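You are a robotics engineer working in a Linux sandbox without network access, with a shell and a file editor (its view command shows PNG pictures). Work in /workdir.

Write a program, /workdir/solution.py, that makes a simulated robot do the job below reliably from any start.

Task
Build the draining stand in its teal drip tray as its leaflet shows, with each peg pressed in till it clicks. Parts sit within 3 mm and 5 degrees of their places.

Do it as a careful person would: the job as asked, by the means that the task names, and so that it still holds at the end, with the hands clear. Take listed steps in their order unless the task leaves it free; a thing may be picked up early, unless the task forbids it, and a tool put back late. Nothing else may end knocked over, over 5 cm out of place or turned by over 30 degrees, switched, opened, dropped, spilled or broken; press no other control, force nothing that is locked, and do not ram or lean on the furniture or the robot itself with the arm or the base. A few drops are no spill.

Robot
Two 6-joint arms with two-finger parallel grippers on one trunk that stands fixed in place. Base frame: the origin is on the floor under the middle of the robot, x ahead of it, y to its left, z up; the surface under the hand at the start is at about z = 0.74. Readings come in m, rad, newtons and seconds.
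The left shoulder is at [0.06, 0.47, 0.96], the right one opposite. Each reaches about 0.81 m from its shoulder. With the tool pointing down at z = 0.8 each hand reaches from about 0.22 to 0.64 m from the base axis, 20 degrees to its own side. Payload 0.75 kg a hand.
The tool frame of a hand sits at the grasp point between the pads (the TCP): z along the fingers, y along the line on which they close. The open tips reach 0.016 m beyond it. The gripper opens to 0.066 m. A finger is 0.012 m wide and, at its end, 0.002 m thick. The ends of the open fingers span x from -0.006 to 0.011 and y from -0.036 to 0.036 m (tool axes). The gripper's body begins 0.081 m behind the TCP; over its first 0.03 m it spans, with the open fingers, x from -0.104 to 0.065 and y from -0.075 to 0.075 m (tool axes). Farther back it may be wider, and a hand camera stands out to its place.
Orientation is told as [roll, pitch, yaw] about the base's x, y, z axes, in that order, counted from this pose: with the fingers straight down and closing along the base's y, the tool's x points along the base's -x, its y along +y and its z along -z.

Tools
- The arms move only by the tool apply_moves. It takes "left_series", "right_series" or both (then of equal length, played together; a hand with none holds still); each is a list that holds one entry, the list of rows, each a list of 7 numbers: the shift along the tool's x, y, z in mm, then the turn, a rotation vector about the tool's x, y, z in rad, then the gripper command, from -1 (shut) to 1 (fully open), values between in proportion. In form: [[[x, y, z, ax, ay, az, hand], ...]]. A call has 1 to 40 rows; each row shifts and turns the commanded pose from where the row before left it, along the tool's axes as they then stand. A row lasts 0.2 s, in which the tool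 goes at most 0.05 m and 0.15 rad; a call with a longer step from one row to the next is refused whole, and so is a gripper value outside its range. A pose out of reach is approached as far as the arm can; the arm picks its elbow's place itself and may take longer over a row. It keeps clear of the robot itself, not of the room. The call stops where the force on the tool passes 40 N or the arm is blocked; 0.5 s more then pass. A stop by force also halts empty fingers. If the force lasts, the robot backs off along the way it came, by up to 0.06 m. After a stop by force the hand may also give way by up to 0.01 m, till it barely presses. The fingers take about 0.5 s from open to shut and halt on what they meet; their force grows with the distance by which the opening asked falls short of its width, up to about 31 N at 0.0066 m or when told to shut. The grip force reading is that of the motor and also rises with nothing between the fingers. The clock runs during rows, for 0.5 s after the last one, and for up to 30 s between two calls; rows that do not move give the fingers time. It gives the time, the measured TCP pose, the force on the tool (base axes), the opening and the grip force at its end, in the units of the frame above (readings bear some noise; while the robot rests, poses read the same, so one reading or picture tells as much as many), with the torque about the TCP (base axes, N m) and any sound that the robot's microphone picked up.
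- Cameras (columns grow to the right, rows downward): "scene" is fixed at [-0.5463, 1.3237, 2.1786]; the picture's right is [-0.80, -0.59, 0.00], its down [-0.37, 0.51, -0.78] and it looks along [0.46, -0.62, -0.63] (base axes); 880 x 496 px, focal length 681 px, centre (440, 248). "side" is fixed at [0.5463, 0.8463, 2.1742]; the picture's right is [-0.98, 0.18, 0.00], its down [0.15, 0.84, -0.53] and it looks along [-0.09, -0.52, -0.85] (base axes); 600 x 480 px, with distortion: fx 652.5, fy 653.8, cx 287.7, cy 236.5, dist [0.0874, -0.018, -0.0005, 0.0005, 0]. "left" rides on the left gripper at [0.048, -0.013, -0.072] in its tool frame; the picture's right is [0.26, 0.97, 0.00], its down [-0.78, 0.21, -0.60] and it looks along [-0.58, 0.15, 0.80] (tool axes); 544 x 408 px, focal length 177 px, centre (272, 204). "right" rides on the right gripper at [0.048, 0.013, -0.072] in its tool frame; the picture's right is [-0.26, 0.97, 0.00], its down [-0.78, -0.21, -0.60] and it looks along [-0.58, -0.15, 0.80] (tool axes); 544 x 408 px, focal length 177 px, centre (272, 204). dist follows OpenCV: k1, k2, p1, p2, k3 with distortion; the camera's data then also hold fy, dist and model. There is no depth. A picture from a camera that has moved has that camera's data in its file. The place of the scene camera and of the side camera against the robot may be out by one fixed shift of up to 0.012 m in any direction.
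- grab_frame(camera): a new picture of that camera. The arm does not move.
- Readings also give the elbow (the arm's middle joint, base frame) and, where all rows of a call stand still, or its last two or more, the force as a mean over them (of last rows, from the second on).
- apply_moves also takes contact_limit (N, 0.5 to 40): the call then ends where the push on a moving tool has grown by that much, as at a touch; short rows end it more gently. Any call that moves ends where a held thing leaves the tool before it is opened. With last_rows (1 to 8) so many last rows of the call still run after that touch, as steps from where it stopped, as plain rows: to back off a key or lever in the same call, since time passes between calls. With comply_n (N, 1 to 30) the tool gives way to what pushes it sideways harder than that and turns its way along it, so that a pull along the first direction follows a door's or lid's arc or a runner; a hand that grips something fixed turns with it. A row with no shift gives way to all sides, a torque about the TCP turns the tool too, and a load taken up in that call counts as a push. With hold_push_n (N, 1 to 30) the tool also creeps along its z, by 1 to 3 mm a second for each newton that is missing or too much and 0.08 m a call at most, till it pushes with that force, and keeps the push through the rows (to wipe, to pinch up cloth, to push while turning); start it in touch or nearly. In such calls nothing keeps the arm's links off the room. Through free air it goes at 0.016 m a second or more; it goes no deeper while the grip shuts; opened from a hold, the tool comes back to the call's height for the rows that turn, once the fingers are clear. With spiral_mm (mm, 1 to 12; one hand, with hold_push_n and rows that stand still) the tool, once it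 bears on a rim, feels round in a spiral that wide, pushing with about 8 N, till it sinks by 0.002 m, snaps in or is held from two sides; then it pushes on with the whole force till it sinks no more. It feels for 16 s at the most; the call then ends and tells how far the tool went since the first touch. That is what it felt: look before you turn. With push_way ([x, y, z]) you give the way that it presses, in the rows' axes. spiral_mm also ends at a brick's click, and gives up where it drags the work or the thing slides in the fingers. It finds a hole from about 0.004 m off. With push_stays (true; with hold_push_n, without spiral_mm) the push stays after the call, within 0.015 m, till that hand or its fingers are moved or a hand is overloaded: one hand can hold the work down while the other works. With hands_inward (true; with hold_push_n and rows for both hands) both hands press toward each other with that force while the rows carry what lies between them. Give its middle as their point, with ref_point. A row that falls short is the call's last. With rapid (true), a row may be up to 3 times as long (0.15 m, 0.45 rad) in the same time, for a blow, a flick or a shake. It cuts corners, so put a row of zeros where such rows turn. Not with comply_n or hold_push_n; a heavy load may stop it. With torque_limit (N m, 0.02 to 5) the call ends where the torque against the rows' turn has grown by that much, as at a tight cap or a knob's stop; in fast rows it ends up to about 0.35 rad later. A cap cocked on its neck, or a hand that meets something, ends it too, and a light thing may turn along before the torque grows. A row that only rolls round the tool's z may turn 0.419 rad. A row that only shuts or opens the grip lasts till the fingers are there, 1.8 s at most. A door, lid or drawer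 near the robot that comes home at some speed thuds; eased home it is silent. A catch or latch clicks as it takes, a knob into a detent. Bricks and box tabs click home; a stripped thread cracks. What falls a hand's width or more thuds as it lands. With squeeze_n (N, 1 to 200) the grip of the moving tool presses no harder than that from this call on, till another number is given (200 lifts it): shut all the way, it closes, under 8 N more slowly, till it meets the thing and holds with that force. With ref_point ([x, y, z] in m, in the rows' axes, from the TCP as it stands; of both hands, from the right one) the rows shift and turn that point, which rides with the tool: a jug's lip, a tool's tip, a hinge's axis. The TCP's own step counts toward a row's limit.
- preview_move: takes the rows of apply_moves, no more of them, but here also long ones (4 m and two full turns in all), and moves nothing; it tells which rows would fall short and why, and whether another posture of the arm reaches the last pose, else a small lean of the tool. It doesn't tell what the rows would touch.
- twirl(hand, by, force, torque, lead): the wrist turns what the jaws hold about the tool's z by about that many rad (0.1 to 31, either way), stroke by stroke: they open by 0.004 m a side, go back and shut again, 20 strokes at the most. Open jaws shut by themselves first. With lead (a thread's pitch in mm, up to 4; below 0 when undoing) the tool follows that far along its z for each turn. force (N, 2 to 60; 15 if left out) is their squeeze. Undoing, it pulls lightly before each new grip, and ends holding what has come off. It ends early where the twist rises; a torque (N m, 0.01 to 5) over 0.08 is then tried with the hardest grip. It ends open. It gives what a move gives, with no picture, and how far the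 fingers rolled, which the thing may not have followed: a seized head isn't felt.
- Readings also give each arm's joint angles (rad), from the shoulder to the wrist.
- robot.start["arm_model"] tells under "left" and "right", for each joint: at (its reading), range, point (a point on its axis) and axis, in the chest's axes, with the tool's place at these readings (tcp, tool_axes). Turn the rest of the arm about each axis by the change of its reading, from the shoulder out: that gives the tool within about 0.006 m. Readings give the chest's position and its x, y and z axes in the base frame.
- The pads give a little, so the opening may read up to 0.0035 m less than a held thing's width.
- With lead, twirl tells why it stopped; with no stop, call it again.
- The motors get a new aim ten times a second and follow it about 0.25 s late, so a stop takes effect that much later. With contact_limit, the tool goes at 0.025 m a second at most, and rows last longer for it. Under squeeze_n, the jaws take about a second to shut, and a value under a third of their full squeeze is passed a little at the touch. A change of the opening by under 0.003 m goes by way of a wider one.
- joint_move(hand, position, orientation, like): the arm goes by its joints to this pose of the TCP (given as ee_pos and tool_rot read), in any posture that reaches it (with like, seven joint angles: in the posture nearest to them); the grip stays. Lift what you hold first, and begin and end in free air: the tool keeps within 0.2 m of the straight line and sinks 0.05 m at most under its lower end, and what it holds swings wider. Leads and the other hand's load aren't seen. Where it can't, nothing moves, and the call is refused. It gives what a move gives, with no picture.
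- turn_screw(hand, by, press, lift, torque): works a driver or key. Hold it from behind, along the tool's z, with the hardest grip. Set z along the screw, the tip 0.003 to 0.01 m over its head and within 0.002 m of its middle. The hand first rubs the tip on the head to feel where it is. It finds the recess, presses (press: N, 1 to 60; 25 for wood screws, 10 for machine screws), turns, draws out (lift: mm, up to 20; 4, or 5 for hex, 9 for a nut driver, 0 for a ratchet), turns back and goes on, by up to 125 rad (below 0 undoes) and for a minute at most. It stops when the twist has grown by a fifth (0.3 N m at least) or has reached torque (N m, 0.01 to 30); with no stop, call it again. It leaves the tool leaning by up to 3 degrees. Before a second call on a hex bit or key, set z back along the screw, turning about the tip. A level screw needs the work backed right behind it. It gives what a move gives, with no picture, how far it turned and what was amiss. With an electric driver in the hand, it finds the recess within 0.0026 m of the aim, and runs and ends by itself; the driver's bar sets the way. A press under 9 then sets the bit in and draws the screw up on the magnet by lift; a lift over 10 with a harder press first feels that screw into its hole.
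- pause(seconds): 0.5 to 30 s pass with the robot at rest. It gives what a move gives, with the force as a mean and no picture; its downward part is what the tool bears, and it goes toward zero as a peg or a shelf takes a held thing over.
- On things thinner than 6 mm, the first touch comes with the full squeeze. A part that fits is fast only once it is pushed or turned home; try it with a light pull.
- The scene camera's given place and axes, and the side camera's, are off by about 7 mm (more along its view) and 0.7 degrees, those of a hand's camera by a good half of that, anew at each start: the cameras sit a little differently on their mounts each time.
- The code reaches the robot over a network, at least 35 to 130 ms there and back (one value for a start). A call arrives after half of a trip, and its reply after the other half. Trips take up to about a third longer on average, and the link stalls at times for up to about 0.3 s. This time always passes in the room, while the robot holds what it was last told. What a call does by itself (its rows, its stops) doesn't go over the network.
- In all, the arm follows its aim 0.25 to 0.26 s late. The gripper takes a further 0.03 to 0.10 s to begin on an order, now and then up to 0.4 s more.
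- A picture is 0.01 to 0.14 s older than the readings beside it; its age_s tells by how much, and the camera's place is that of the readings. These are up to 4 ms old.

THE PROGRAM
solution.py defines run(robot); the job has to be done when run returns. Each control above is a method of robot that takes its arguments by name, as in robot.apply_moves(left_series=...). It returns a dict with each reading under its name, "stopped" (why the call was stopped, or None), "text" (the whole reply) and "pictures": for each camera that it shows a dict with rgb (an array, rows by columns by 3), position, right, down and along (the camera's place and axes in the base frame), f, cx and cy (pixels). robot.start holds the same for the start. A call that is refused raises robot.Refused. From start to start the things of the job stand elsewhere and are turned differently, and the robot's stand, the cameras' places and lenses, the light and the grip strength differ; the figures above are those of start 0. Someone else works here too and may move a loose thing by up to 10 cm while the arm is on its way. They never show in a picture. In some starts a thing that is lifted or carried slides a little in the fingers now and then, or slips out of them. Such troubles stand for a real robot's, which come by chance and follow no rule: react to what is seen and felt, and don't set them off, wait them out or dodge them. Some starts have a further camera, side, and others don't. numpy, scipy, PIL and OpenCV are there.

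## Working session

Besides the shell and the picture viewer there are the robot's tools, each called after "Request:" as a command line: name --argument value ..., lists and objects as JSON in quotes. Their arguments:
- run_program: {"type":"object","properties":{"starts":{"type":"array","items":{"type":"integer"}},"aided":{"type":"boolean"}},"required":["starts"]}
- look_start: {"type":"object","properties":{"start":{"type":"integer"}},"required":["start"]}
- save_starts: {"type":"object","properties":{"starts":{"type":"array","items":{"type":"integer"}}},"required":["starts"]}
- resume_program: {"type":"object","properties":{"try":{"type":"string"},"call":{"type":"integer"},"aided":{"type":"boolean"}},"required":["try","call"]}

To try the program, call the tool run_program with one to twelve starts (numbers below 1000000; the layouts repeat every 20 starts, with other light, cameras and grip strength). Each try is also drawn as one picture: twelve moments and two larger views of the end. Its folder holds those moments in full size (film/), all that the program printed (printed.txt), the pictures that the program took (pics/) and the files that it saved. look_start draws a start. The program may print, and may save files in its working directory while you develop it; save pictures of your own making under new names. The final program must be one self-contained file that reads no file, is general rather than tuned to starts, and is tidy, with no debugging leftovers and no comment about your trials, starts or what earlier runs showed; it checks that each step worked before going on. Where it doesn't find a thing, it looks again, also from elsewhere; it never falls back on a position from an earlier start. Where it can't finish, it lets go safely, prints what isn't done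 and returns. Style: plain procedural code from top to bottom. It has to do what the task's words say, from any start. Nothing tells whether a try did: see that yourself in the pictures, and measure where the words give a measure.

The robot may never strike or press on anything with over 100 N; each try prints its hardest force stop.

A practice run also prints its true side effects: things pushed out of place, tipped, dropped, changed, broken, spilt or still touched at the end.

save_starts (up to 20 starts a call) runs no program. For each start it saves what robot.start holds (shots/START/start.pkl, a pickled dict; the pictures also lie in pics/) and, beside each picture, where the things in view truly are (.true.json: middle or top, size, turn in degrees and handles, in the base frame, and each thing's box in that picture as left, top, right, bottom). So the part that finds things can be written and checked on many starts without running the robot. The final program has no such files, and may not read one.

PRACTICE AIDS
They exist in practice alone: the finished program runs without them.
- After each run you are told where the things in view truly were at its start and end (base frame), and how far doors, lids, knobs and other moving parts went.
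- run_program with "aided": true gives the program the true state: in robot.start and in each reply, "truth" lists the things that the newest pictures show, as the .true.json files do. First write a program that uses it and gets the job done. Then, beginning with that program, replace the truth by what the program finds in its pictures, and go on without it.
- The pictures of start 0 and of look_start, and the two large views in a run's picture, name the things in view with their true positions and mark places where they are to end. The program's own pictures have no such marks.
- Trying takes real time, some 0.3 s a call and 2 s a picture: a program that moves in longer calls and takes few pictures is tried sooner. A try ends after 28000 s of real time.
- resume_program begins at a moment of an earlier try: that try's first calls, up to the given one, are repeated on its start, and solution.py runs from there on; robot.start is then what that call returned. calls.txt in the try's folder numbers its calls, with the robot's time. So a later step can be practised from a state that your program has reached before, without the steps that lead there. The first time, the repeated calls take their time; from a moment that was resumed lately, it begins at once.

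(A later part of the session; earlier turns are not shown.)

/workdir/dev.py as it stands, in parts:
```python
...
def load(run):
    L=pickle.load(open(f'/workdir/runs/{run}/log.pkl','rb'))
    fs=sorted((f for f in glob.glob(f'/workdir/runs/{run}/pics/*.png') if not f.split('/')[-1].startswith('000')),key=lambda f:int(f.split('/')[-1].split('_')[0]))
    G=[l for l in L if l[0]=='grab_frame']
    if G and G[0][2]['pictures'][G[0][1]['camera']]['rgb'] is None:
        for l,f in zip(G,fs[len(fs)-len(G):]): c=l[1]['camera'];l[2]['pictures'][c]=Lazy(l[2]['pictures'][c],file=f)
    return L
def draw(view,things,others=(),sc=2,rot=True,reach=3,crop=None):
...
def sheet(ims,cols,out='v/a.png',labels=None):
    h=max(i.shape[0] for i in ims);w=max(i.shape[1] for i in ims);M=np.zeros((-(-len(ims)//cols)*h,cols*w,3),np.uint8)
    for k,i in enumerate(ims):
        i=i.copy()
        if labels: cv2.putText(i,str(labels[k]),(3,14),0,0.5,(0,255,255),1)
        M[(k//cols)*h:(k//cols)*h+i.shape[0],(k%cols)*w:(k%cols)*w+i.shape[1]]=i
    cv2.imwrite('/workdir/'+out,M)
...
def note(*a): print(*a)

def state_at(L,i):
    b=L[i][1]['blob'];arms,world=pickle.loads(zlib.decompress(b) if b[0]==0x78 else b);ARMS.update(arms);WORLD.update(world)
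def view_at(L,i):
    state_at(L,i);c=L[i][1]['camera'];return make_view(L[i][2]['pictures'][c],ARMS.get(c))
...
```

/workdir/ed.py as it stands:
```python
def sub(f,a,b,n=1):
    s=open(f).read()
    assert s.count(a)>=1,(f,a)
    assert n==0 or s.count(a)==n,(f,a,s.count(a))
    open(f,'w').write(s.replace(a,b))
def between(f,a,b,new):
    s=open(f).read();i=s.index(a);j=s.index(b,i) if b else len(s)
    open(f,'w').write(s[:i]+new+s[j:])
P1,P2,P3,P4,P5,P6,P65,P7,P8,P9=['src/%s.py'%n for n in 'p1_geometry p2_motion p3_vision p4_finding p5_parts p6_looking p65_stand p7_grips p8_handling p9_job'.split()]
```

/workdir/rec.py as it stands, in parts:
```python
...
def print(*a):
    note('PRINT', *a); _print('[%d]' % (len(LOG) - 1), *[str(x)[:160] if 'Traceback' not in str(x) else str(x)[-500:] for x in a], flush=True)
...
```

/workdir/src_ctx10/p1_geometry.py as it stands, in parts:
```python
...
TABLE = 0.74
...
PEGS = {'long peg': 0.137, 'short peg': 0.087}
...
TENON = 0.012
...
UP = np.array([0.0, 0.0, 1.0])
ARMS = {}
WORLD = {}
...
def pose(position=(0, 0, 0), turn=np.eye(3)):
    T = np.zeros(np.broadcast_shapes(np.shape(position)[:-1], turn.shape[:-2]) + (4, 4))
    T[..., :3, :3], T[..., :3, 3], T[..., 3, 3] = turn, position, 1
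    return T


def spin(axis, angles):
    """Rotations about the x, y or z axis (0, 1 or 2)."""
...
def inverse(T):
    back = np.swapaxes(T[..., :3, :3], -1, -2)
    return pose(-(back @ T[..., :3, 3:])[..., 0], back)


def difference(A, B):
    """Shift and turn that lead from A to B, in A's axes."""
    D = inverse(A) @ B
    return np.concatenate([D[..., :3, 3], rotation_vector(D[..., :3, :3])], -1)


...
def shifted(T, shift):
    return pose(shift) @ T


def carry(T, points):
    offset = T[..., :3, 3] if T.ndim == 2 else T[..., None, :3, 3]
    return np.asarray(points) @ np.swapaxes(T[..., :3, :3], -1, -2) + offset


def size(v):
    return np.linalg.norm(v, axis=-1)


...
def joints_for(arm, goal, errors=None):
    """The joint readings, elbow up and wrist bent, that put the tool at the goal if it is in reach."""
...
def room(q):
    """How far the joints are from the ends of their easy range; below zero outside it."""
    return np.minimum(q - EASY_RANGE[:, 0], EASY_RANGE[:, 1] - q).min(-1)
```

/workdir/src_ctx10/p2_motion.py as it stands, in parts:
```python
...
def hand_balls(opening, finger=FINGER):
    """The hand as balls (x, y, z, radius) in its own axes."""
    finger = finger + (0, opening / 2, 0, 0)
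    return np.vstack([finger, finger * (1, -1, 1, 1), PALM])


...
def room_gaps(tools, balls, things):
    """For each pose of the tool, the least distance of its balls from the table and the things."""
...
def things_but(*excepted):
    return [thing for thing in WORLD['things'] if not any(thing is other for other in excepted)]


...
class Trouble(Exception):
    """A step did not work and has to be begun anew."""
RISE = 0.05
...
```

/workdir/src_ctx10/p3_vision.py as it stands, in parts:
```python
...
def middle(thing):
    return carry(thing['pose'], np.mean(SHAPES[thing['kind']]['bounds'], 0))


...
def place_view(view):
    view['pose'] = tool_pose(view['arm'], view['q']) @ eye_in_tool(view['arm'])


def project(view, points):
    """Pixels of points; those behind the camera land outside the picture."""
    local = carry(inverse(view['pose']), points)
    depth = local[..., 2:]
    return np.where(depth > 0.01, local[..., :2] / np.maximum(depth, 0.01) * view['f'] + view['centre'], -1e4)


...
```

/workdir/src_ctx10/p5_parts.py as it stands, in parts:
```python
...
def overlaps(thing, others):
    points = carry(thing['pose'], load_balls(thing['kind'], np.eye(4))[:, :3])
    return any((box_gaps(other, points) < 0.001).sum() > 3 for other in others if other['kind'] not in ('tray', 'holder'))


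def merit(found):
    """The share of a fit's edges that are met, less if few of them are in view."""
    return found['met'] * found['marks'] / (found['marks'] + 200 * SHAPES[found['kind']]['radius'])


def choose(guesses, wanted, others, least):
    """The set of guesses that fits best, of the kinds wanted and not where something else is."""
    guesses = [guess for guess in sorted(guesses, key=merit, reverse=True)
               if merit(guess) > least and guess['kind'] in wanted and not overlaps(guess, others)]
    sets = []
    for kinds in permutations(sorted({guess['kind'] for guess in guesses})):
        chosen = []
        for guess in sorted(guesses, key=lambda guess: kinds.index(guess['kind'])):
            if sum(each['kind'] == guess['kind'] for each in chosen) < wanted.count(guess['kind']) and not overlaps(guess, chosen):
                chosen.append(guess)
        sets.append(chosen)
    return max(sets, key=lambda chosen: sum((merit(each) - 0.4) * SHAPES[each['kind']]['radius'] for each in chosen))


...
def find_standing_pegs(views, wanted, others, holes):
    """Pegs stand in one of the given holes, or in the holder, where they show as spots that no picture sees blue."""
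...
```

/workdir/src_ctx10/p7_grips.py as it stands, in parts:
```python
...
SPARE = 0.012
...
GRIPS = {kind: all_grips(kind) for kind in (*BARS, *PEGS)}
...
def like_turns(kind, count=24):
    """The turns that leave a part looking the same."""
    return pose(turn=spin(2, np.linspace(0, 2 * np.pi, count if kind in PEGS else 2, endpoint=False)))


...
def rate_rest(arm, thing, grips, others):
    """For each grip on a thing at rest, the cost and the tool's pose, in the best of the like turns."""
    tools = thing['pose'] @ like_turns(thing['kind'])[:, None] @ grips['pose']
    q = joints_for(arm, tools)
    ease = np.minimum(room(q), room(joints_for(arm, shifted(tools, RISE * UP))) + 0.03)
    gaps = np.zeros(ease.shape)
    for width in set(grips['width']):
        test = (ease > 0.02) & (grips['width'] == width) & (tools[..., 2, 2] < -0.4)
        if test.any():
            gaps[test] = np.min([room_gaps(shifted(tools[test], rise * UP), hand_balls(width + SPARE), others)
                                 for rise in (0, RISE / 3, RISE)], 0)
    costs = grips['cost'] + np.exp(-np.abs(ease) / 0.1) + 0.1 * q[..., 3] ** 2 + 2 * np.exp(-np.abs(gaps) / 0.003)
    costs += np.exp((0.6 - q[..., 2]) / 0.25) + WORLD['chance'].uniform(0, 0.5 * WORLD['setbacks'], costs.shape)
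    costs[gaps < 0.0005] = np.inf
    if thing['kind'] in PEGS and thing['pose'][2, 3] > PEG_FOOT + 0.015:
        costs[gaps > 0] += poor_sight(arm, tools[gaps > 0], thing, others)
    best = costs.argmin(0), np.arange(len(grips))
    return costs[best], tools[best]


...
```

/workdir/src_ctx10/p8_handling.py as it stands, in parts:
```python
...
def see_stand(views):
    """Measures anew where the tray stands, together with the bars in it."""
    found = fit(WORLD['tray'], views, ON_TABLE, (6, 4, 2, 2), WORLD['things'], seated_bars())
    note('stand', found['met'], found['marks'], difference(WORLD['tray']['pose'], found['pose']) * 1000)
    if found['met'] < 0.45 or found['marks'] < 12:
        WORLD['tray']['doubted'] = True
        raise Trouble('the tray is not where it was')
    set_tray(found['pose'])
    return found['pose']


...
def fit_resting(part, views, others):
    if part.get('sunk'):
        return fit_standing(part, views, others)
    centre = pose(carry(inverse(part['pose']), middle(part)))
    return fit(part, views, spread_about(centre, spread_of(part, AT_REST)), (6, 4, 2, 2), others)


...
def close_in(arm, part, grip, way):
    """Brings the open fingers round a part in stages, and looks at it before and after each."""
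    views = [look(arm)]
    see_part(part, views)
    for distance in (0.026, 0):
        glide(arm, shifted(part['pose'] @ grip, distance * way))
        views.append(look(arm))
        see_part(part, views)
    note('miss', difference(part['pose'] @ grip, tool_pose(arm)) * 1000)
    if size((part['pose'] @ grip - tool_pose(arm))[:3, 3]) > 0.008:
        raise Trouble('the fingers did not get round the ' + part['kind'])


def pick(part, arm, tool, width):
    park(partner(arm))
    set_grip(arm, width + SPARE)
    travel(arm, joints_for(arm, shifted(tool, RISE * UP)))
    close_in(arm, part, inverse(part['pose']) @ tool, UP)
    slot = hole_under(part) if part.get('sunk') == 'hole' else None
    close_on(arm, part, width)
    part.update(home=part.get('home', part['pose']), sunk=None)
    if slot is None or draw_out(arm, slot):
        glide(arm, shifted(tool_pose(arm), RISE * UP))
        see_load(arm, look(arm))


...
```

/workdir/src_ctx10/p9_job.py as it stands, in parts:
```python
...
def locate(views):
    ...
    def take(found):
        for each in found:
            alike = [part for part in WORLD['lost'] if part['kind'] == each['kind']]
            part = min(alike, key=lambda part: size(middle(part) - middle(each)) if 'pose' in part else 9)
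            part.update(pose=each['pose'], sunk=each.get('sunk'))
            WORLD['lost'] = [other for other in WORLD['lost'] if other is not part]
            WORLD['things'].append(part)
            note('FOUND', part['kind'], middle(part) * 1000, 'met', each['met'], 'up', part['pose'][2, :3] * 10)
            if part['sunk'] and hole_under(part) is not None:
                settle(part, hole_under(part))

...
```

```bash
cd /workdir && for d in 042_start42 042_start57 043_start67 044_start121; do echo == $d; grep "PLAN\|PRINT\|BRING" runs/$d/notes.txt | grep -v peg | head -24 | cut -c1-150; done; echo; echo big slides of pegs in hand; for d in runs/04[234]*; do grep -H "^\[[0-9]*\] load [1-4]" $d/notes.txt | sed 's/runs.//;s/.notes.txt//' | cut -c1-110; done | wc -l
```

```text
== 042_start42
[88] PLAN bearer None left cost 0.95 handovers 0
[99] BRING 0 left cost 0.53 direct
[115] PLAN bearer None right cost 1.17 handovers 0
[126] BRING 1 right cost 0.47 direct
[143] PLAN plate rail None left cost 0.82 handovers 0
[153] PRINT REPLY ['stopped in row 12 (left hand): the held thing left the tool; the commanded pose is now the measured one']
[153] PRINT Setback: the left arm was stopped: stopped in row 12 (left hand): the held thing left the tool; the commanded pose is now the measured one
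[153] PRINT Setback: the plate rail has slipped out of the fingers
[168] PLAN plate rail None left cost 1.07 handovers 0
[179] BRING 2 left cost 0.81 direct
[180] PRINT REPLY ['stopped in row 14 (left hand): the held thing left the tool; the commanded pose is now the measured one']
[180] PRINT Setback: the left arm was stopped: stopped in row 14 (left hand): the held thing left the tool; the commanded pose is now the measured one
[180] PRINT Setback: the plate rail has slipped out of the fingers
[219] PLAN plate rail None left cost 1.4 handovers 0
[231] BRING 3 left cost 1.12 direct
[251] PLAN plate rail None left cost 2.01 handovers 1
[262] BRING 2 left cost 1.69 handover
[276] BRING 2 right cost 0.17 direct
[295] PLAN cup rail None left cost 2.73 handovers 1
[306] BRING 4 left cost 1.64 direct
[336] BRING 6 right cost 0.22 direct
[365] BRING 5 right cost 0.47 direct
[396] BRING 10 right cost 0.11 direct
[419] BRING 7 right cost 0.59 direct
== 042_start57
[89] PLAN bearer None right cost 0.95 handovers 0
[100] BRING 1 right cost 0.73 direct
[118] PLAN bearer None left cost 2.2 handovers 0
[129] BRING 0 left cost 1.14 direct
[130] PRINT REPLY ['stopped in row 11 (left hand): the held thing left the tool; the commanded pose is now the measured one']
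[130] PRINT Setback: the left arm was stopped: stopped in row 11 (left hand): the held thing left the tool; the commanded pose is now the measured one
[130] PRINT Setback: the bearer has slipped out of the fingers
[150] PRINT Setback: the bearer is not found
[187] PLAN bearer None left cost 4.8 handovers 1
[199] BRING 0 left cost 4.02 handover
[210] PRINT Setback: the fingers missed the bearer
[213] PRINT Setback: the bearer is not seen in the hand
[215] PRINT Setback: the bearer is not seen in the hand
[217] PRINT Setback: the bearer is not seen in the hand
[219] PRINT Setback: the bearer is not seen in the hand
[221] PRINT Setback: the bearer is not seen in the hand
[223] PRINT Setback: the bearer is not seen in the hand
[223] PRINT CAPPED [0, 2, 3, 4, 5, 6, 7, 8, 9, 10, 11, 12, 13, 14]
== 043_start67
[88] PLAN bearer None left cost 1.32 handovers 0
[98] BRING 0 left cost 0.63 direct
[114] PLAN bearer None left cost 3.02 handovers 1
[124] BRING 1 left cost 2.79 handover
[140] BRING 1 right cost 1.15 direct
[198] PRINT Setback: the bearer does not go into its place
[201] BRING 1 right cost 1.15 direct
[253] PRINT Setback: the bearer does not go into its place
[257] BRING 1 right cost 1.58 direct
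[317] PRINT Setback: the bearer does not go into its place
[321] BRING 1 right cost 1.6 direct
[384] PRINT Setback: the bearer does not go into its place
[386] BRING home right cost 2.66 handover
[401] BRING home left cost 2.4 direct
[423] PLAN bearer None left cost 3.96 handovers 1
[433] BRING 1 left cost 2.37 handover
[449] BRING 1 right cost 1.84 direct
[466] PLAN plate rail None left cost 1.59 handovers 0
[476] PRINT REPLY ['stopped in row 13 (left hand): the held thing left the tool; the commanded pose is now the measured one']
[476] PRINT Setback: the left arm was stopped: stopped in row 13 (left hand): the held thing left the tool; the commanded pose is now the measured one
[476] PRINT Setback: the plate rail has slipped out of the fingers
[491] PLAN plate rail None left cost 1.89 handovers 0
[501] BRING 2 left cost 0.69 direct
[520] PLAN plate rail None left cost 2.61 handovers 1
== 044_start121
[88] PLAN bearer None left cost 0.79 handovers 0
[98] PRINT REPLY ['stopped in row 13 (left hand): the held thing left the tool; the commanded pose is now the measured one']
[98] PRINT Setback: the left arm was stopped: stopped in row 13 (left hand): the held thing left the tool; the commanded pose is now the measured one
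[98] PRINT Setback: the bearer has slipped out of the fingers
[114] PLAN bearer None left cost 0.95 handovers 0
[124] BRING 0 left cost 0.54 direct
[152] PLAN bearer None right cost 2.83 handovers 1
[162] BRING 1 right cost 1.09 direct
[184] PLAN plate rail None left cost 0.33 handovers 0
[195] BRING 2 left cost 0.17 direct
[226] PLAN plate rail None left cost 2.34 handovers 1
[237] BRING 3 left cost 1.85 handover
[253] BRING 3 right cost 0.19 direct
[285] PLAN cup rail None left cost 0.96 handovers 0
[296] BRING 4 left cost 0.45 direct
[337] BRING 6 right cost 0.12 direct
[339] PRINT DROP 8 right [466.9 -51.7 887.1]
[437] BRING 6 right cost 0.29 direct
[460] BRING 5 right cost 1.7 direct
[496] PRINT CAPPED [6, 7, 8, 9, 10, 11, 12, 13, 14]

big slides of pegs in hand
449
```

```bash
cd /workdir && cat > t59.py <<'E'
# why can a lying peg not be picked?  t59.py RUN CALL
from dev import *
import dev
def report(run,call):
    L=load(run);state_at(L,min(call,len(L)-1));WORLD['setbacks']=0
    for p in WORLD['things']:
        if p['kind'] in PEGS and not p.get('sunk'):
            T=[t for l in L[:call] for t in (l[2].get('truth') or []) if p['kind'] in t['name']][-12:]
            t=min(T,key=lambda t:size(middle(p)-t['centre'])) if T else None
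            print(run,p['kind'],'mid',middle(p)*1000,'axis',p['pose'][:3,2],'in tray',carry(inverse(WORLD['tray']['pose']),middle(p))*1000,'truth',t and (t['centre'],t.get('tilt')))
            grips=GRIPS[p['kind']]
            for arm in ARMS.values():
                tools=p['pose']@like_turns(p['kind'])[:,None]@grips['pose']
                q=joints_for(arm,tools);ease=np.minimum(room(q),room(joints_for(arm,shifted(tools,RISE*UP)))+0.03)
                ok=(ease>0.02)&(tools[...,2,2]<-0.4);out=[]
                if ok.any():
                    for th in [None]+things_but(p):
                        g=np.min([room_gaps(shifted(tools[ok],r*UP),hand_balls(0.013+SPARE),[th] if th else []) for r in (0,RISE/3,RISE)],0)
                        if th is None: base=g>0.0005;out.append('table:%d'%base.sum())
                        elif (g>0.0005).sum()<base.sum(): out.append('%s:%d'%(th['kind'],(g>0.0005).sum()))
                c=rate_rest(arm,p,grips,things_but(p))[0]
                print('   ',arm['hand'],'reach',ok.sum(),*out,'| grips',np.isfinite(c).sum())
for a in sys.argv[1:]:
    r,c=a.split(':');report('044_start'+r,int(c))
E
python3 t59.py 120:389 121:480 122:416 126:351 132:829 133:702 136:1018 125:713
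```

```text
044_start120 long peg mid [649.26  90.74 742.63] axis [ 0.01 -1.   -0.01] in tray [-131.81  220.56    2.63] truth ([0.593, -0.058, 0.747], 90)
    left reach 6 table:0 | grips 0
    right reach 0 | grips 0
044_start121 long peg mid [575.14 -38.83 747.99] axis [ 0.43  0.9  -0.05] in tray [ 41.03 170.42   7.99] truth ([0.574, -0.035, 0.746], 90)
    left reach 4 table:0 | grips 0
    right reach 0 | grips 0
044_start122 long peg mid [643.9   23.16 740.5 ] axis [-0.06 -1.    0.  ] in tray [-18.22 169.58   0.5 ] truth ([0.632, -0.127, 0.747], 90)
    left reach 0 | grips 0
    right reach 0 | grips 0
044_start126 long peg mid [ 598.53 -114.37  753.52] axis [ 0.58  0.81 -0.09] in tray [ 29.11 145.49  13.52] truth ([0.607, -0.112, 0.752], 95)
    left reach 0 | grips 0
    right reach 0 | grips 0
044_start132 short peg mid [498.07  -4.39 790.89] axis [-0.77 -0.64 -0.04] in tray [-40.18 -23.73  50.89] truth ([0.5, -0.007, 0.789], 90)
    left reach 55 table:55 tray:54 short peg:44 short peg:2 short peg:54 short peg:50 bearer:51 plate rail:20 plate rail:45 | grips 0
    right reach 103 table:103 tray:101 long peg:96 short peg:89 short peg:52 short peg:84 short peg:75 short peg:42 short peg:80 bearer:95 plate rail:52 plate rail:81 | grips 0
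044_start133 short peg mid [473.94 -96.14 753.65] axis [ 0.01  1.   -0.05] in tray [51.74 25.05 13.65] truth ([0.472, -0.1, 0.754], 93)
    left reach 21 table:10 tray:0 short peg:2 short peg:0 short peg:0 bearer:7 plate rail:4 plate rail:0 long peg:5 | grips 0
    right reach 50 table:30 tray:14 short peg:21 short peg:11 short peg:0 long peg:11 cup rail:25 plate rail:28 plate rail:0 | grips 0
044_start136 short peg mid [ 414.75 -145.73  756.55] axis [-0.51  0.86 -0.07] in tray [ 62.77 -77.39  16.55] truth ([0.408, -0.136, 0.754], 84)
    left reach 21 table:13 tray:10 long peg:11 short peg:5 short peg:6 bearer:7 plate rail:0 plate rail:11 | grips 0
    right reach 99 table:65 tray:60 short peg:14 short peg:45 short peg:43 short peg:33 bearer:58 plate rail:0 | grips 0
044_start125 short peg mid [ 582.72 -398.46  742.9 ] axis [ 0.04  1.   -0.02] in tray [350.47  30.94   2.9 ] truth ([0.504, -0.388, 0.793], 0)
    left reach 0 | grips 0
    right reach 88 table:0 | grips 0
```

```bash
cd /workdir && for d in runs/044_*; do echo == $d; awk -F'[][]' '$2>=300' $d/notes.txt | grep "FOUND\|DROP\|not found\|not where" | cut -c1-110 | uniq -f1 | head -14; done
```

```text
== runs/044_start120
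[334] PRINT DROP 8 right [ 502.  -104.   887.9]
[359] FOUND long peg [583.6 -57.2 744.9] met 0.72 up [10.  -0.   0.3]
[364] PRINT Setback: the long peg is not where it was
[388] FOUND long peg [649.3  90.7 742.6] met 0.73 up [-10.   -0.   -0.1]
== runs/044_start121
[339] PRINT DROP 8 right [466.9 -51.7 887.1]
[365] PRINT Setback: the long peg is not found
[427] FOUND long peg [575.1 -38.8 748. ] met 0.69 up [-10.   -0.   -0.5]
== runs/044_start122
[329] PRINT DROP 9 right [623.6 -30.2 981. ]
[353] PRINT Setback: the long peg is not found
[414] FOUND long peg [643.9  23.2 740.5] met 0.76 up [10.  0.  0.]
== runs/044_start123
[346] PRINT DROP 8 right [ 548.3 -360.5  866.7]
[363] FOUND long peg [ 547.9 -362.4  818.3] met 0.91 up [ 0.  0. 10.]
[722] PRINT DROP 6 right [ 391.5 -178.6  917. ]
[739] PRINT Setback: the short peg is not found
[793] FOUND short peg [ 373.5 -200.4  759.9] met 0.79 up [ 9.8  0.1 -2.2]
== runs/044_start124
[417] PRINT DROP 9 right [ 549.  -147.2  919.5]
[442] PRINT Setback: the long peg is not found
[504] FOUND long peg [ 576.2 -146.   790.7] met 0.74 up [10.  -0.   0.1]
== runs/044_start125
[345] PRINT DROP 9 right [ 549.8 -391.9  869.1]
[362] FOUND long peg [ 550.9 -393.3  817.8] met 0.92 up [ 0. -0. 10.]
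[403] PRINT DROP 0 right [ 447.2 -153.1  892.1]
[420] PRINT Setback: the short peg is not found
[544] FOUND short peg [ 476.2 -144.5  790.2] met 0.9 up [-10.   -0.1  -0.2]
[661] FOUND short peg [ 503.8 -331.9  793.5] met 1.0 up [-0. -0. 10.]
[696] PRINT Setback: the short peg is not where it was
[712] FOUND short peg [ 582.7 -398.5  742.9] met 0.7 up [-10.    0.   -0.2]
== runs/044_start126
[325] PRINT DROP 8 right [ 515.6 -137.8  889.1]
[350] FOUND long peg [ 598.5 -114.4  753.5] met 0.71 up [-10.    0.   -0.9]
== runs/044_start132
[382] PRINT DROP 9 right [559.7 -29.9 948.7]
[405] FOUND long peg [ 447.9 -272.6  818. ] met 0.76 up [ 0. -0. 10.]
[411] PRINT Setback: the long peg is not where it was
[427] PRINT Setback: the long peg is not found
[468] FOUND long peg [513.3  15.7 789.8] met 0.74 up [10. -0. -0.]
[716] PRINT DROP 5 right [466.2 -33.6 833. ]
[739] FOUND short peg [379.4 290.5 793.3] met 0.68 up [ 0.  0. 10.]
[743] PRINT Setback: the short peg is not where it was
[759] PRINT Setback: the short peg is not found
[798] FOUND short peg [498.1  -4.4 790.9] met 0.74 up [10.  -0.  -0.4]
== runs/044_start133
[341] PRINT DROP 8 right [513.5 -98.5 889. ]
[364] FOUND long peg [ 589.3 -115.5  756.3] met 0.75 up [-9.9  0.  -1.5]
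[677] PRINT DROP 3 right [ 448.4 -107.8  833.4]
[701] FOUND short peg [473.9 -96.1 753.6] met 0.75 up [-10.   -0.   -0.5]
== runs/044_start135
[357] PRINT DROP 8 right [ 532.3 -107.4  888.6]
[382] FOUND long peg [601.5  97.1 768.2] met 0.68 up [ 6.6  0.4 -7.5]
[386] PRINT Setback: the long peg is not where it was
[406] PRINT Setback: the long peg is not found
[468] FOUND long peg [465.8  68.5 780.9] met 0.68 up [-10.   -0.   -0.3]
[534] PRINT Setback: the long peg is not where it was
[557] FOUND long peg [ 354.  -254.1  817.6] met 0.74 up [ 0. -0. 10.]
[560] PRINT Setback: the long peg is not where it was
[577] PRINT Setback: the long peg is not found
== runs/044_start136
[350] PRINT DROP 8 right [515.1 -68.9 919.7]
[376] FOUND long peg [527.1 -62.8 800.6] met 0.86 up [-7.4 -0.2  6.7]
[384] PRINT Setback: the long peg is not where it was
[406] FOUND long peg [501.7 -79.7 772.3] met 0.86 up [-7.4 -0.4  6.7]
[658] PRINT Setback: the long peg is not where it was
[719] FOUND long peg [ 533.5 -382.1  765.6] met 0.9 up [ 9.6  0.  -2.9]
[904] PRINT DROP 3 right [340.7 -98.6 944.6]
[927] FOUND short peg [ 449.  -348.3  793.3] met 0.83 up [ 0.  0. 10.]
[930] PRINT Setback: the short peg is not where it was
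[946] PRINT Setback: the short peg is not found
[986] FOUND short peg [ 414.7 -145.7  756.5] met 0.98 up [-10.    0.   -0.7]
== runs/044_start139
[346] PRINT DROP 8 right [ 552.9 -131.4  889.1]
[372] FOUND long peg [ 629.  -143.1  800. ] met 0.81 up [ 9.9 -0.  -1.6]
[384] PRINT Setback: the tray is not where it was
[982] PRINT Setback: the long peg is not where it was
[1007] PRINT Setback: the long peg is not found
[1048] FOUND long peg [ 487.3 -154.2  791.2] met 0.8 up [10. -0.  0.]
```

```bash
cd /workdir && awk -F'[][]' '$2>=346 && $2<=530' runs/044_start139/notes.txt | grep -v "rod\|press " | cut -c1-150 | head -70
```

```text
[346] PRINT DROP 8 right [ 552.9 -131.4  889.1]
[348] PRINT Setback: the long peg has slipped out of the fingers
[372] stand 0.8 5594 [-0.2 -0.7  0.5 -0.1 -0.2  0.6]
[372] FOUND long peg [ 629.  -143.1  800. ] met 0.81 up [ 9.9 -0.  -1.6]
[372] PLAN long peg 8 right cost 2.33 handovers 1
[375] part 0.81 56 0.81 [ 0.4  0.2 -0.1  3.1  2.7 -0. ]
[377] part 0.78 114 0.82 [-0.8 -0.1  0.2 -0.3  5.8  0. ]
[379] part 0.82 170 0.87 [-0.3  0.  -0.   1.6  2.7  0. ]
[379] miss [-0.3 -0.2  1.5 -4.1  7.1 -1.1]
[380] closed 11.5 of 13.0
[382] load 0 0.82 44 [-2.   1.  -0.4  1.2 17.9 -0.3]
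[382] BRING 6 right cost 0.41 direct
[384] load 0 0.8 46 [-2.4  0.3 -0.   2.1 21.3 -0. ]
[384] stand 0.0 0 [0. 0. 0. 0. 0. 0.]
[384] PRINT Setback: the tray is not where it was
[403] stand 0.8 3243 [ 0.   0.   0.4  1.3 -1.4 -0. ]
[403] BRING 6 right cost 0.38 direct
[406] load 0 0.84 45 [-1.3 -0.  -0.   0.2 11.6 -0. ]
[406] stand 0.79 205 [-1.2  0.2  1.  -0.4  0.5 -3. ]
[406] supports [ 0.7 -0.6  0. ]
[408] load 0 0.85 46 [-0.9  0.1 -0.   0.9  7.5  0. ]
[408] stand 0.72 313 [0.2 0.4 0.9 0.7 1.8 3.6]
[408] supports [ 0.6 -0.4  0.1]
[418] load 0 0.9 40 [-3.   0.1  0.1 -0.2 26.  -0.1]
[418] stand 0.8 359 [-0.2  0.2  0.6 -0.4  2.6  1.7]
[418] supports [ 0.6 -0.5  0.1]
[418] HEIGHT [1.9 2.7 0.8] tilt [-27.8 -36.7] F -1.82 click False
[423] load 0 0.9 41 [-1.2 -0.3  0.1 -2.2 10.5 -0. ]
[423] stand 0.78 378 [ 0.3 -0.2  0.6  0.1  2.4  0.1]
[423] supports [ 0.7 -0.4  0.1]
[423] HEIGHT [3.3 2.9 0.9] tilt [-56.2 -34.5] F -3.16 click False
[423] PEG 8 slot 6 level 0.89 click False
[425] DRAW rise 12.58 stays 0.88 93 hangs 0.84 98 10.48
[426] BRING 5 right cost 0.56 direct
[429] load 0 0.89 47 [  5.1  -0.    0.2   2.4 -45.    0.2]
[429] stand 0.0 0 [0. 0. 0. 0. 0. 0.]
[429] PRINT Setback: the tray is not where it was
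[447] stand 0.78 3416 [ 0.  -0.   0.3 -1.  -1.2 -0.2]
[447] BRING 5 right cost 1.09 direct
[449] load 0 0.85 46 [-0.6  0.2 -0.3  0.7  5.  -0. ]
[449] stand 0.0 0 [0. 0. 0. 0. 0. 0.]
[449] PRINT Setback: the tray is not where it was
[467] stand 0.77 4029 [ 0.   0.   0.1  0.5 -1.9 -0.2]
[467] BRING 5 right cost 0.99 direct
[470] load 0 0.84 46 [-0.7  0.   0.2  0.2  6.3 -0. ]
[470] stand 0.61 38 [-1.8  2.6  0.8  1.3  0.2 19.9]
[470] supports [ 0.2 -0.9 -0.3]
[472] load 0 0.86 43 [ 0.2 -0.   0.  -0.  -1.5  0. ]
[472] stand 0.76 122 [  0.5  -1.3   1.4  -1.2   1.1 -11.6]
[472] supports [ 0.4 -0.6 -0.2]
[482] load 0 0.92 40 [-2.9 -0.   0.3 -0.5 25.9 -0.1]
[482] stand 0.77 150 [-0.6 -0.   1.4 -0.1  0.1 -5.5]
[482] supports [ 0.6 -0.9 -0.3]
[482] HEIGHT [1.4 2.3 1.1] tilt [-12.3 -29.3] F -3.1 click False
[487] load 0 0.9 40 [-2.2 -0.5 -0.  -3.9 19.  -0.1]
[487] stand 0.7 178 [ 0.2 -0.5  1.3 -1.2  0.7  0.4]
[487] supports [ 0.8 -0.5 -0.1]
[487] HEIGHT [2.2 2.  0.8] tilt [-41.9 -28.3] F -3.7 click False
[487] PEG 8 slot 5 level 0.84 click False
[489] DRAW rise 12.82 stays 0.88 8 hangs 0.58 16 12.63
[490] BRING 6 right cost 0.64 direct
[493] load 1 0.84 43 [  4.3  -0.1  -4.3  -0.5 -37.2   0.1]
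[493] stand 0.83 14 [ 4.3  0.5 -0.4 -0.5 -0.   1.1]
[493] supports [ 0.9  0.  -0. ]
[495] load 0 0.84 45 [ 0.2 -0.   0.2 -0.5 -1.6 -0. ]
[495] stand 0.82 33 [ 0.1  1.  -0.6 -3.5  0.6 -6.2]
[495] supports [ 0.8 -0.2  0. ]
[506] load 0 0.81 41 [-0.7  0.   1.5  0.1  5.9  0. ]
[506] stand 0.83 51 [-1.7 -2.5  0.9  1.6  0.3  4.1]
[506] supports [ 0.7 -0.   0.1]
```

```bash
cd /workdir && python3 - <<'E'
from dev import *
L=load('044_start139')
print([i for i in range(372,450) if L[i][0]=='grab_frame'])
E
```

```text
[372, 375, 377, 379, 382, 384, 389, 391, 393, 396, 399, 401, 403, 406, 408, 418, 423, 425, 429, 433, 435, 437, 440, 443, 445, 447, 449]
```

```bash
cd /workdir && f() { awk -F'[][]' -v a=$2 -v b=$3 '$2>=a && $2<=b' runs/044_start$1/notes.txt | grep -v "rod\|press \|supports\|\] stand" | cut -c1-140; echo ------; }; f 125 540 720; f 133 364 440
```

```text
[544] FOUND short peg [ 476.2 -144.5  790.2] met 0.9 up [-10.   -0.1  -0.2]
[544] PLAN short peg 2 right cost 0.38 handovers 0
[547] part 0.88 42 0.88 [-0.1  0.6  0.5 -0.5  1.2 -0. ]
[549] part 0.89 74 0.95 [ 0.   0.1  0.1 -0.  -0.2 -0. ]
[551] part 0.86 104 0.83 [ 0.1  0.2  0.1  0.  -0.7 -0. ]
[551] miss [-1.1 -0.6  0.2  5.7 -3.6  0.9]
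[552] closed 11.7 of 13.0
[554] load 0 0.89 35 [-0.8 -0.3 -0.1 -2.6  5.8  0. ]
[554] BRING 9 right cost 0.54 direct
[557] load 0 0.82 34 [0.1 0.1 0.3 0.5 3.3 0. ]
[559] load 0 0.91 32 [-0.3  0.5  0.   9.6  3.8  0.1]
[569] load 0 0.88 17 [  0.6  -2.   -0.4 -39.2 -14.   -0.4]
[569] HEIGHT [ 1.   3.1 -0.3] tilt [-10.5 -42.8] F -0.53 click False
[574] load 0 0.89 18 [ 0.1 -0.   0.2 -0.9 -1.3 -0. ]
[574] HEIGHT [ 1.   1.5 -0.2] tilt [-20.  -26.3] F -0.33 click False
[574] PEG 2 slot 9 level -0.18 click False
[576] DRAW rise 8.8 stays 0.97 129 hangs 0.32 117 8.39
[577] BRING 8 right cost 1.29 direct
[580] load 0 0.91 34 [ 0.1  0.4  0.5  7.7 -0.7  0. ]
[582] load 0 0.94 33 [ 0.1 -0.2 -0.  -5.2 -0.7 -0. ]
[590] load 0 0.93 14 [-0.3  1.4  0.2 26.7  7.8  0.1]
[590] HEIGHT [ 0.1 -0.   5.7] tilt [14.4  2. ] F -0.67 click False
[592] REPLY ['heard: snap']
[593] PEG 2 slot 8 level 5.7 click True
[596] PLAN short peg 0 right cost 14.73 handovers 2
[600] part 0.96 24 0.96 [ -1.1  -1.6  -0.2 -11.2  -3.5   0. ]
[602] part 0.95 41 0.94 [-0.  -0.1  0.1 -1.1 -0.9  0. ]
[604] part 0.89 78 0.86 [ 0.7  0.   0.1 -2.  -8.4  0. ]
[604] miss [-0.3 -1.1 -1.   2.3 -4.7  4.8]
[605] closed 11.6 of 13.0
[607] load 0 0.83 18 [  0.8   0.8   1.2  15.  -16.1  -0. ]
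[607] BRING 10 right cost inf direct
[607] BRING 10 right cost inf direct
[607] BRING 10 right cost inf direct
[607] BRING 10 right cost inf direct
[607] PRINT Setback: the short peg cannot be brought to its place
[609] load 0 0.84 19 [ 0.2  0.2  1.   3.5 -3.4 -0. ]
[609] BRING 10 right cost inf direct
[609] BRING 10 right cost inf direct
[609] BRING 10 right cost inf direct
[609] BRING 10 right cost inf direct
[609] PRINT Setback: the short peg cannot be brought to its place
[613] load 0 0.94 32 [  1.    1.1   0.   21.3 -20.    0. ]
[613] BRING 10 right cost inf direct
[613] BRING 10 right cost inf direct
[613] BRING 10 right cost inf direct
[613] BRING 10 right cost inf direct
[613] PRINT Setback: the short peg cannot be brought to its place
[616] load 1 0.86 36 [ 0.1 -0.1 -0.   2.2  3.3  0.4]
[616] BRING 10 right cost inf direct
[616] BRING 10 right cost inf direct
[616] BRING 10 right cost inf direct
[616] BRING 10 right cost inf direct
[616] PRINT Setback: the short peg cannot be brought to its place
[617] BRING home right cost inf direct
[617] BRING home right cost inf direct
[617] BRING home right cost inf direct
[617] BRING home right cost inf direct
[617] PRINT Setback: the short peg cannot be brought to its place
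[661] FOUND short peg [ 503.8 -331.9  793.5] met 1.0 up [-0. -0. 10.]
[661] PLAN short peg 1 right cost 0.75 handovers 0
[664] part 0.84 38 0.84 [-1.  -0.1 -1.6  0.1  0.4 -0. ]
[666] part 0.82 76 0.8 [-2.1  2.3 -1.3 -0.7  0.8 -0. ]
[668] part 0.8 106 0.97 [ 0.5 -0.   0.3  1.5 -1.4  0. ]
[668] miss [-0.1  0.3  0.7 -0.8  1.5 -6.3]
[669] closed 11.5 of 13.0
[671] load 0 0.84 37 [ 1.   0.7 -1.  -2.  -9.1  0. ]
[671] BRING 9 right cost 0.79 direct
[674] load 0 0.82 38 [ 0.5 -0.1  0.2 -2.  -8.2  0. ]
[676] load 1 0.9 39 [  1.1  -0.9   2.3 -14.5 -19.    0.1]
[685] load 1 0.81 21 [-1.3  1.  -0.1 14.5 23.4 -0.2]
[685] HEIGHT [1.4 0.6 5.2] tilt [-16.6  -1.9] F -1.54 click False
[688] REPLY ['heard: snap']
[689] PEG 1 slot 9 level 5.17 click True
[692] PLAN short peg 0 right cost 0.42 handovers 0
[696] part 0.24 21 0.24 [ 0.2 -2.6 -0.1  0.  -0.4 -0. ]
[696] PRINT Setback: the short peg is not where it was
[712] FOUND short peg [ 582.7 -398.5  742.9] met 0.7 up [-10.    0.   -0.2]
[712] PRINT Setback: no hand can bring a short peg to its place
[714] PRINT Setback: no hand can bring a short peg to its place
[714] PRINT CAPPED [7, 10, 11, 12, 13, 14]
------
[364] FOUND long peg [ 589.3 -115.5  756.3] met 0.75 up [-9.9  0.  -1.5]
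[364] PLAN long peg 8 right cost 8.21 handovers 1
[367] part 0.86 51 0.86 [ 0.4  0.2  1.4 -8.1  5.8  0. ]
[369] part 0.86 107 0.85 [-1.2 -0.5 -0.2 -4.1  7.4 -0. ]
[371] part 0.74 175 0.82 [  2.1   1.    0.4   7.4 -10.3   0. ]
[371] miss [-0.1  1.5 -3.  -6.3  9.2 -1.4]
[372] closed 11.6 of 13.0
[374] load 1 0.69 63 [  0.9   0.5   0.2  16.2 -10.5  -0.2]
[374] BRING 5 right cost 2.99 handover
[377] load 1 0.73 45 [-0.5 -0.4 -0.6 -6.7  9.6 -0.1]
[380] part 0.93 59 0.93 [-0.8 -0.9  0.8 41.8 -8.9  1.2]
[382] part 0.89 120 0.95 [-0.2 -0.  -0.2 -2.   3.1  0. ]
[384] part 0.91 173 0.91 [ -0.2  -1.3  -2.6 -31.5  -1.4  -1.3]
[384] miss [-3.8 -1.  -1.1 -0.8 31.5 -2.5]
[385] closed 11.8 of 13.0
[389] load 0 0.92 53 [ 0.3  0.1  0.8  1.3 -3.9  0. ]
[389] BRING 5 left cost 2.19 direct
[391] load 0 0.96 53 [-0.2  1.2 -0.3 10.6 -0.1  0. ]
[393] load 0 0.95 55 [ 0.2 -0.9  0.  -7.6 -2.2  0. ]
[401] load 0 0.95 42 [ -0.4 -10.6   0.6 -91.5   3.7   0.6]
[401] HEIGHT [10.2 -8.8 12.4] tilt [-81.  75.] F -1.11 click False
[401] PEG 8 slot 5 level inf click False
[402] PRINT Setback: the way is beyond the left arm
[405] load 0 1.0 53 [-0.3  0.6 -0.1  5.5  0.8  0.1]
[405] BRING 5 left cost 4.92 handover
[408] load 0 0.88 53 [ 0.1  1.  -0.2  9.1 -0.8  0. ]
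[410] part 0.86 63 0.86 [ 0.2  3.9  0.9  6.5 -1.   0. ]
[412] part 0.84 126 0.95 [ 0.2 -0.  -0.3  1.8 -6.3 -0. ]
[414] part 0.9 184 0.93 [ 0.4  4.3 -2.2 59.2 -4.  -0.7]
[414] miss [-1.  -0.  -1.6 -5.  61.5  1.6]
[415] closed 11.4 of 13.0
[419] load 0 0.85 48 [  0.9  -1.6   1.1 -29.5  -3.9  -0.4]
[419] BRING 6 right cost 0.49 direct
[422] load 0 0.95 57 [ 0.2  0.1 -0.3  1.3 -2.  -0.1]
[424] load 0 0.91 56 [ 0.   0.  -0.   0.4 -0.8  0. ]
[431] load 0 0.98 40 [  0.2  -1.    1.3 -19.5  -4.2   0.2]
[431] HEIGHT [ 0.2  1.1 11.9] tilt [ 6.2 -9.5] F -0.21 click False
[431] PEG 8 slot 6 level 11.87 click False
[434] load 0 0.96 57 [ 0.2  0.5 -0.8 10.3 -2.1 -0.2]
------
```

```bash
cd /workdir && cat > t60.py <<'E'
from dev import *
import dev
dev.note=lambda *a:0
ims=[];lab=[]
for r,calls in (('124',(507,509,511)),('139',(375,377,379)),('133',(367,369,371)),('125',(600,602,604)),('123',None),('132',None),('136',None)):
    L=load('044_start'+r)
    if calls is None:
        a={'123':793,'132':468,'136':406}[r];calls=[i for i in range(a+1,a+14) if L[i][0]=='grab_frame'][:3]
    V=[view_at(L,c) for c in calls];state_at(L,calls[-1]+1)
    for p in WORLD['things']:
        if p['kind'] in PEGS and not p.get('sunk'):
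            q=dict(p,pose=p['pose']@pose((0,0,PEGS[p['kind']]+TENON),spin(1,np.pi)))
            out=[]
            for n in (1,2,3):
                a,b=[fit_resting(x,V[:n],things_but(p)) for x in (p,q)]
                out.append('%.2f/%d %.2f/%d (%.0f)'%(a['met'],a['marks'],b['met'],b['marks'],difference(q['pose'],b['pose'])[2]*1000))
            print(r,*out,sep=' | ')
            px=project(V[1],middle(p)[None])[0];c=[max(px[0]-110,0),max(px[1]-110,0),px[0]+110,px[1]+110]
            ims.append(draw(V[1],[p],WORLD['things'],1.6,crop=c));lab.append(r)
sheet(ims,4,labels=lab)
E
python3 t60.py
```

```text
124 | 0.80/68 0.94/70 (0) | 0.80/128 0.92/128 (0) | 0.78/194 0.90/194 (0)
139 | 0.82/58 0.80/72 (1) | 0.79/116 0.80/144 (-0) | 0.82/170 0.82/206 (-0)
133 | 0.88/51 0.72/51 (0) | 0.86/107 0.73/107 (0) | 0.74/171 0.62/176 (0)
125 | 0.91/23 0.80/35 (-1) | 0.95/41 0.74/63 (-1) | 0.89/78 0.72/106 (-1)
123 | 0.66/41 0.58/33 (11) | 0.57/80 0.66/62 (2) | 0.58/91 0.59/73 (1)
132 | 0.92/62 0.96/54 (0) | 0.94/123 0.88/116 (0) | 0.93/184 0.83/177 (0)
136 | 0.84/39 0.74/46 (1) | 0.80/75 0.77/94 (0) | 0.88/121 0.79/145 (0)
```

View /workdir/v/a.png

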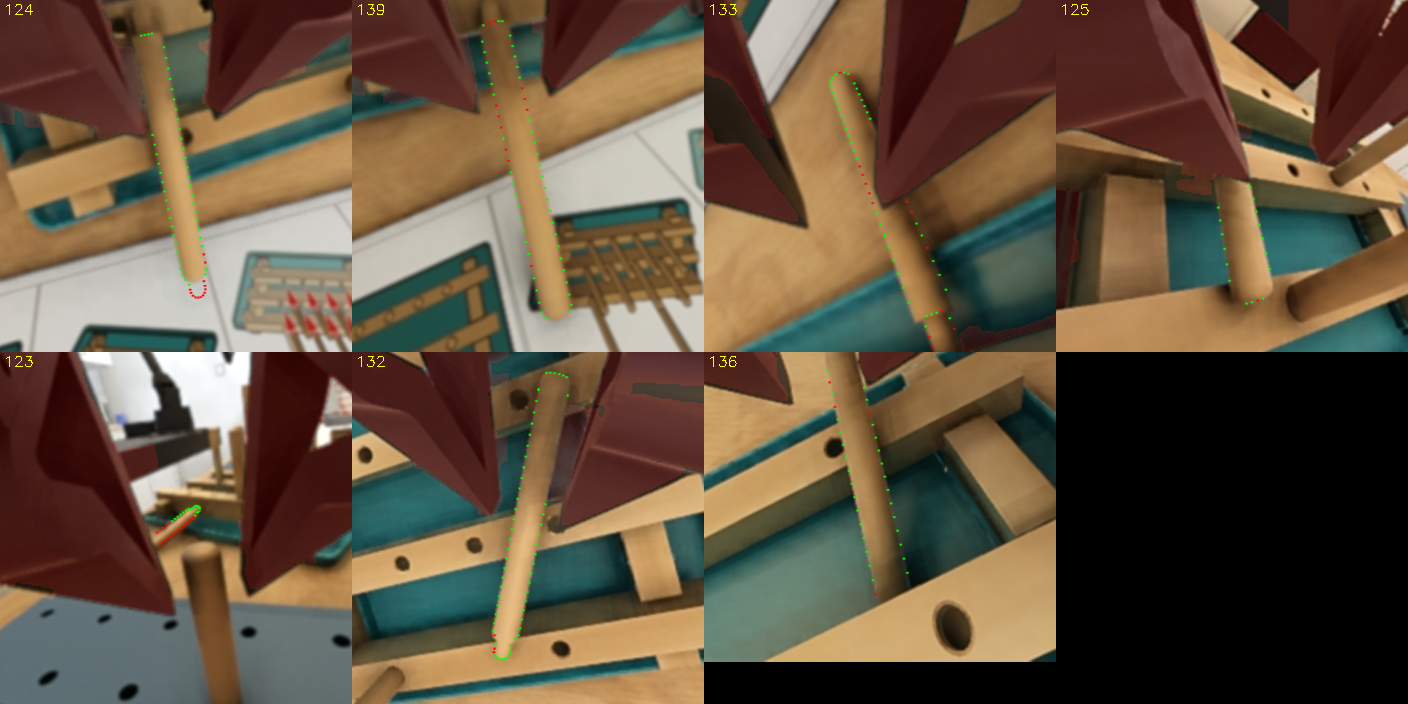

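```bash
cd /workdir && python3 - <<'E'
from ed import *
sub(P8,"""    if found['met'] < 0.45 or found['marks'] < 12:
        WORLD['tray']['doubted'] = True
""","""    if found['marks'] < 12:
        return WORLD['tray']['pose']
    if found['met'] < 0.45:
        WORLD['tray']['doubted'] = True
""")
sub(P8,"""        raise Trouble('the fingers did not get round the ' + part['kind'])
""","""        raise Trouble('the fingers did not get round the ' + part['kind'])
    return views


def check_ends(peg, views):
    \"\"\"Makes sure which end of a fallen peg is its tip.\"\"\"
    turned = peg['pose'] @ pose((0, 0, PEGS[peg['kind']] + TENON), spin(1, np.pi))
    as_known, other_way = (fit_resting(dict(peg, pose=T), views, things_but(peg)) for T in (peg['pose'], turned))
    if merit(other_way) > merit(as_known):
        peg['pose'] = other_way['pose']
        raise Trouble('the %s lies the other way round' % peg['kind'])
""")
sub(P8,"""    close_in(arm, part, inverse(part['pose']) @ tool, UP)
""","""    views = close_in(arm, part, inverse(part['pose']) @ tool, UP)
    if part['kind'] in PEGS and not part['sunk']:
        check_ends(part, views)
""")
sub(P5,"""               if merit(guess) > least and guess['kind'] in wanted and not overlaps(guess, others)]
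""","""               if merit(guess) > least and guess['kind'] in wanted and not overlaps(guess, others)
               and middle(guess)[2] > TABLE + 0.004]
""")
sub(P9,"""            note('FOUND', part['kind'], middle(part) * 1000, 'met', each['met'],""","""            note('FOUND', part['kind'], middle(part) * 1000, 'met', each['met'], 'merit', merit(each),""")
E
grep -n "sunk" src/*.py | cut -c1-170
cat > t61.py <<'E'
# merits of standing pegs in the first survey and of ghosts
from dev import *
import dev
dev.note=lambda *a:0
for run,a,b in [('044_start132',384,405),('044_start132',718,739),('044_start136',906,927),('044_start135',534,557),('044_start125',617,661),('044_start123',348,363)]:
    L=load(run);V=[view_at(L,i) for i in range(a,b+1) if L[i][0]=='grab_frame'];state_at(L,b)
    f=find_standing_pegs(V,[p['kind'] for p in WORLD['lost']],WORLD['things'],[])
    print(run,[(middle(x)*1000,round(x['met'],2),x['marks'],round(merit(x),2)) for x in f])
for run in sys.argv[1:]:
    L=load(run);V=[view_at(L,i) for i in range(4,92) if L[i][0]=='grab_frame' and 'tray' not in (state_at(L,i),WORLD)[1]]
    n=max(i for i in range(100) if L[i][0]=='grab_frame' and i<92);WORLD.clear();state_at(L,95)
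    for v in V: v['arm']=ARMS[v['arm']['hand']];place_view(v)
    f=find_standing_pegs(V,['long peg']*2+['short peg']*8,[WORLD['tray']],[]);WORLD.clear()
    print(run,np.sort([merit(x) for x in f]))
E
python3 t61.py 044_start120 044_start132 044_start139 043_start69
```

```text
src/p2_motion.py:175:    part.pop('sunk', None)
src/p2_motion.py:306:        sunk = np.linalg.solve(J, (0, 0, (now - start)[2], 0, 0, 0))
src/p2_motion.py:307:        aim = posture + sunk + sag + band * (np.arange(6) == 1) + force * per_newton + steered
src/p3_vision.py:158:        shown = edges[:, 2] > (0.02 if thing.get('sunk') else -1)
src/p5_parts.py:109:    leans = [(0, 0, 0)] + list(0.09 * spin(2, np.arange(6) * np.pi / 3)[..., 0]) * (peg['sunk'] == 'hole')
src/p5_parts.py:111:    return max((fit(guess, views, SUNK[peg['sunk']], (6, 4, 2, 2), others) for guess in guesses),
src/p5_parts.py:125:    guesses = [dict(kind=kind, pose=foot, sunk=sunk) for sunk, feet in (('holder', spots), ('hole', holes))
src/p65_stand.py:55:        part.update(sunk='hole', pose=slot_pose(slot) if part.get('clicked') else pose(tip, part['pose'][:3, :3]))
src/p8_handling.py:43:    if part.get('sunk'):
src/p8_handling.py:68:def see_load(arm, view, sunk=None):
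src/p8_handling.py:78:            guess = dict(load, pose=moved(pads, step) @ inverse(between_pads) @ arm['hold'], sunk=sunk)
src/p8_handling.py:145:    if part['kind'] in PEGS and not part['sunk']:
src/p8_handling.py:147:    slot = hole_under(part) if part.get('sunk') == 'hole' else None
src/p8_handling.py:149:    part.update(home=part.get('home', part['pose']), sunk=None)
src/p8_handling.py:197:def align(arm, slot, sunk=None):
src/p8_handling.py:200:    see_load(arm, view, sunk)
src/p9_job.py:42:            part.update(pose=each['pose'], sunk=each.get('sunk'))
src/p9_job.py:46:            if part['sunk'] and hole_under(part) is not None:
044_start132 [(array([ 447.92, -272.59,  817.99]), 0.76, 62, np.float64(0.62))]
044_start132 [(array([379.38, 290.54, 793.28]), 0.68, 42, np.float64(0.56))]
044_start136 [(array([ 448.96, -348.32,  793.28]), 0.83, 36, np.float64(0.66))]
044_start135 []
044_start125 [(array([ 503.83, -331.9 ,  793.5 ]), 1.0, 13, np.float64(0.59))]
044_start123 [(array([ 547.86, -362.42,  818.33]), 0.91, 246, np.float64(0.86))]Traceback (most recent call last):
  File "/workdir/t61.py", line 13, in <module>
    f=find_standing_pegs(V,['long peg']*2+['short peg']*8,[WORLD['tray']],[]);WORLD.clear()
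  File "/workdir/src/p5_parts.py", line 120, in find_standing_pegs
    share = (plan_view(views, PEG_FOOT + 0.022, blue) + plan_view(views, PEG_FOOT + 0.032, blue))[..., 0] / 2
             ~~~~~~~~~^^^^^^^^^^^^^^^^^^^^^^^^^^^^^^^
  File "/workdir/src/p5_parts.py", line 23, in plan_view
    return ((total + 0.02 * total.sum((0, 1)) / weights.sum()) / (weights[..., None] + 0.02)).astype(np.float32)
                            ^^^^^^^^^
AttributeError: 'int' object has no attribute 'sum'
```

```bash
cd /workdir && cat > t61.py <<'E'
# merits of standing pegs in the first survey
from dev import *
import dev
dev.note=lambda *a:0
for run in sys.argv[1:]:
    L=load(run);n=int(open(f'runs/{run}/notes.txt').read().split('FOUND')[0].split('[')[-1].split(']')[0])
    V=[view_at(L,i) for i in range(5,n+1) if L[i][0]=='grab_frame'];state_at(L,n+1)
    for v in V: v['arm']=ARMS[v['arm']['hand']];place_view(v)
    f=find_standing_pegs(V,['long peg']*2+['short peg']*8,[WORLD['tray']],[])
    print(run,np.sort([merit(x) for x in f]),min(x['marks'] for x in f),flush=True)
E
export OMP_NUM_THREADS=1; python3 t61.py 044_start120 044_start132 044_start139 043_start69 043_start60 > o1.txt & python3 t61.py 044_start121 044_start122 044_start135 043_start74 043_start77; wait; cat o1.txt
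```

```text
044_start121 [0.82 0.82 0.84 0.84 0.87 0.89 0.89 0.9  0.91 0.94] 302
044_start122 [0.85 0.85 0.85 0.86 0.88 0.9  0.9  0.9  0.91 0.91] 286
044_start135 [0.87 0.87 0.88 0.89 0.89 0.9  0.91 0.91 0.93 0.94] 304
043_start74 [0.79 0.86 0.86 0.87 0.88 0.89 0.9  0.91 0.92 0.92] 281
043_start77 [0.79 0.82 0.88 0.88 0.88 0.89 0.91 0.91 0.92 0.95] 282
044_start120 [0.88 0.89 0.89 0.9  0.91 0.92 0.93 0.94 0.97 0.97] 282
044_start132 [0.88 0.89 0.91 0.91 0.92 0.92 0.92 0.93 0.94 0.95] 324
044_start139 [0.83 0.84 0.84 0.86 0.87 0.87 0.87 0.89 0.9  0.91] 309
043_start69 [0.78 0.79 0.82 0.83 0.83 0.84 0.84 0.86 0.89 0.9 ] 246
043_start60 [0.79 0.85 0.86 0.9  0.9  0.91 0.91 0.92 0.94 0.95] 317
```

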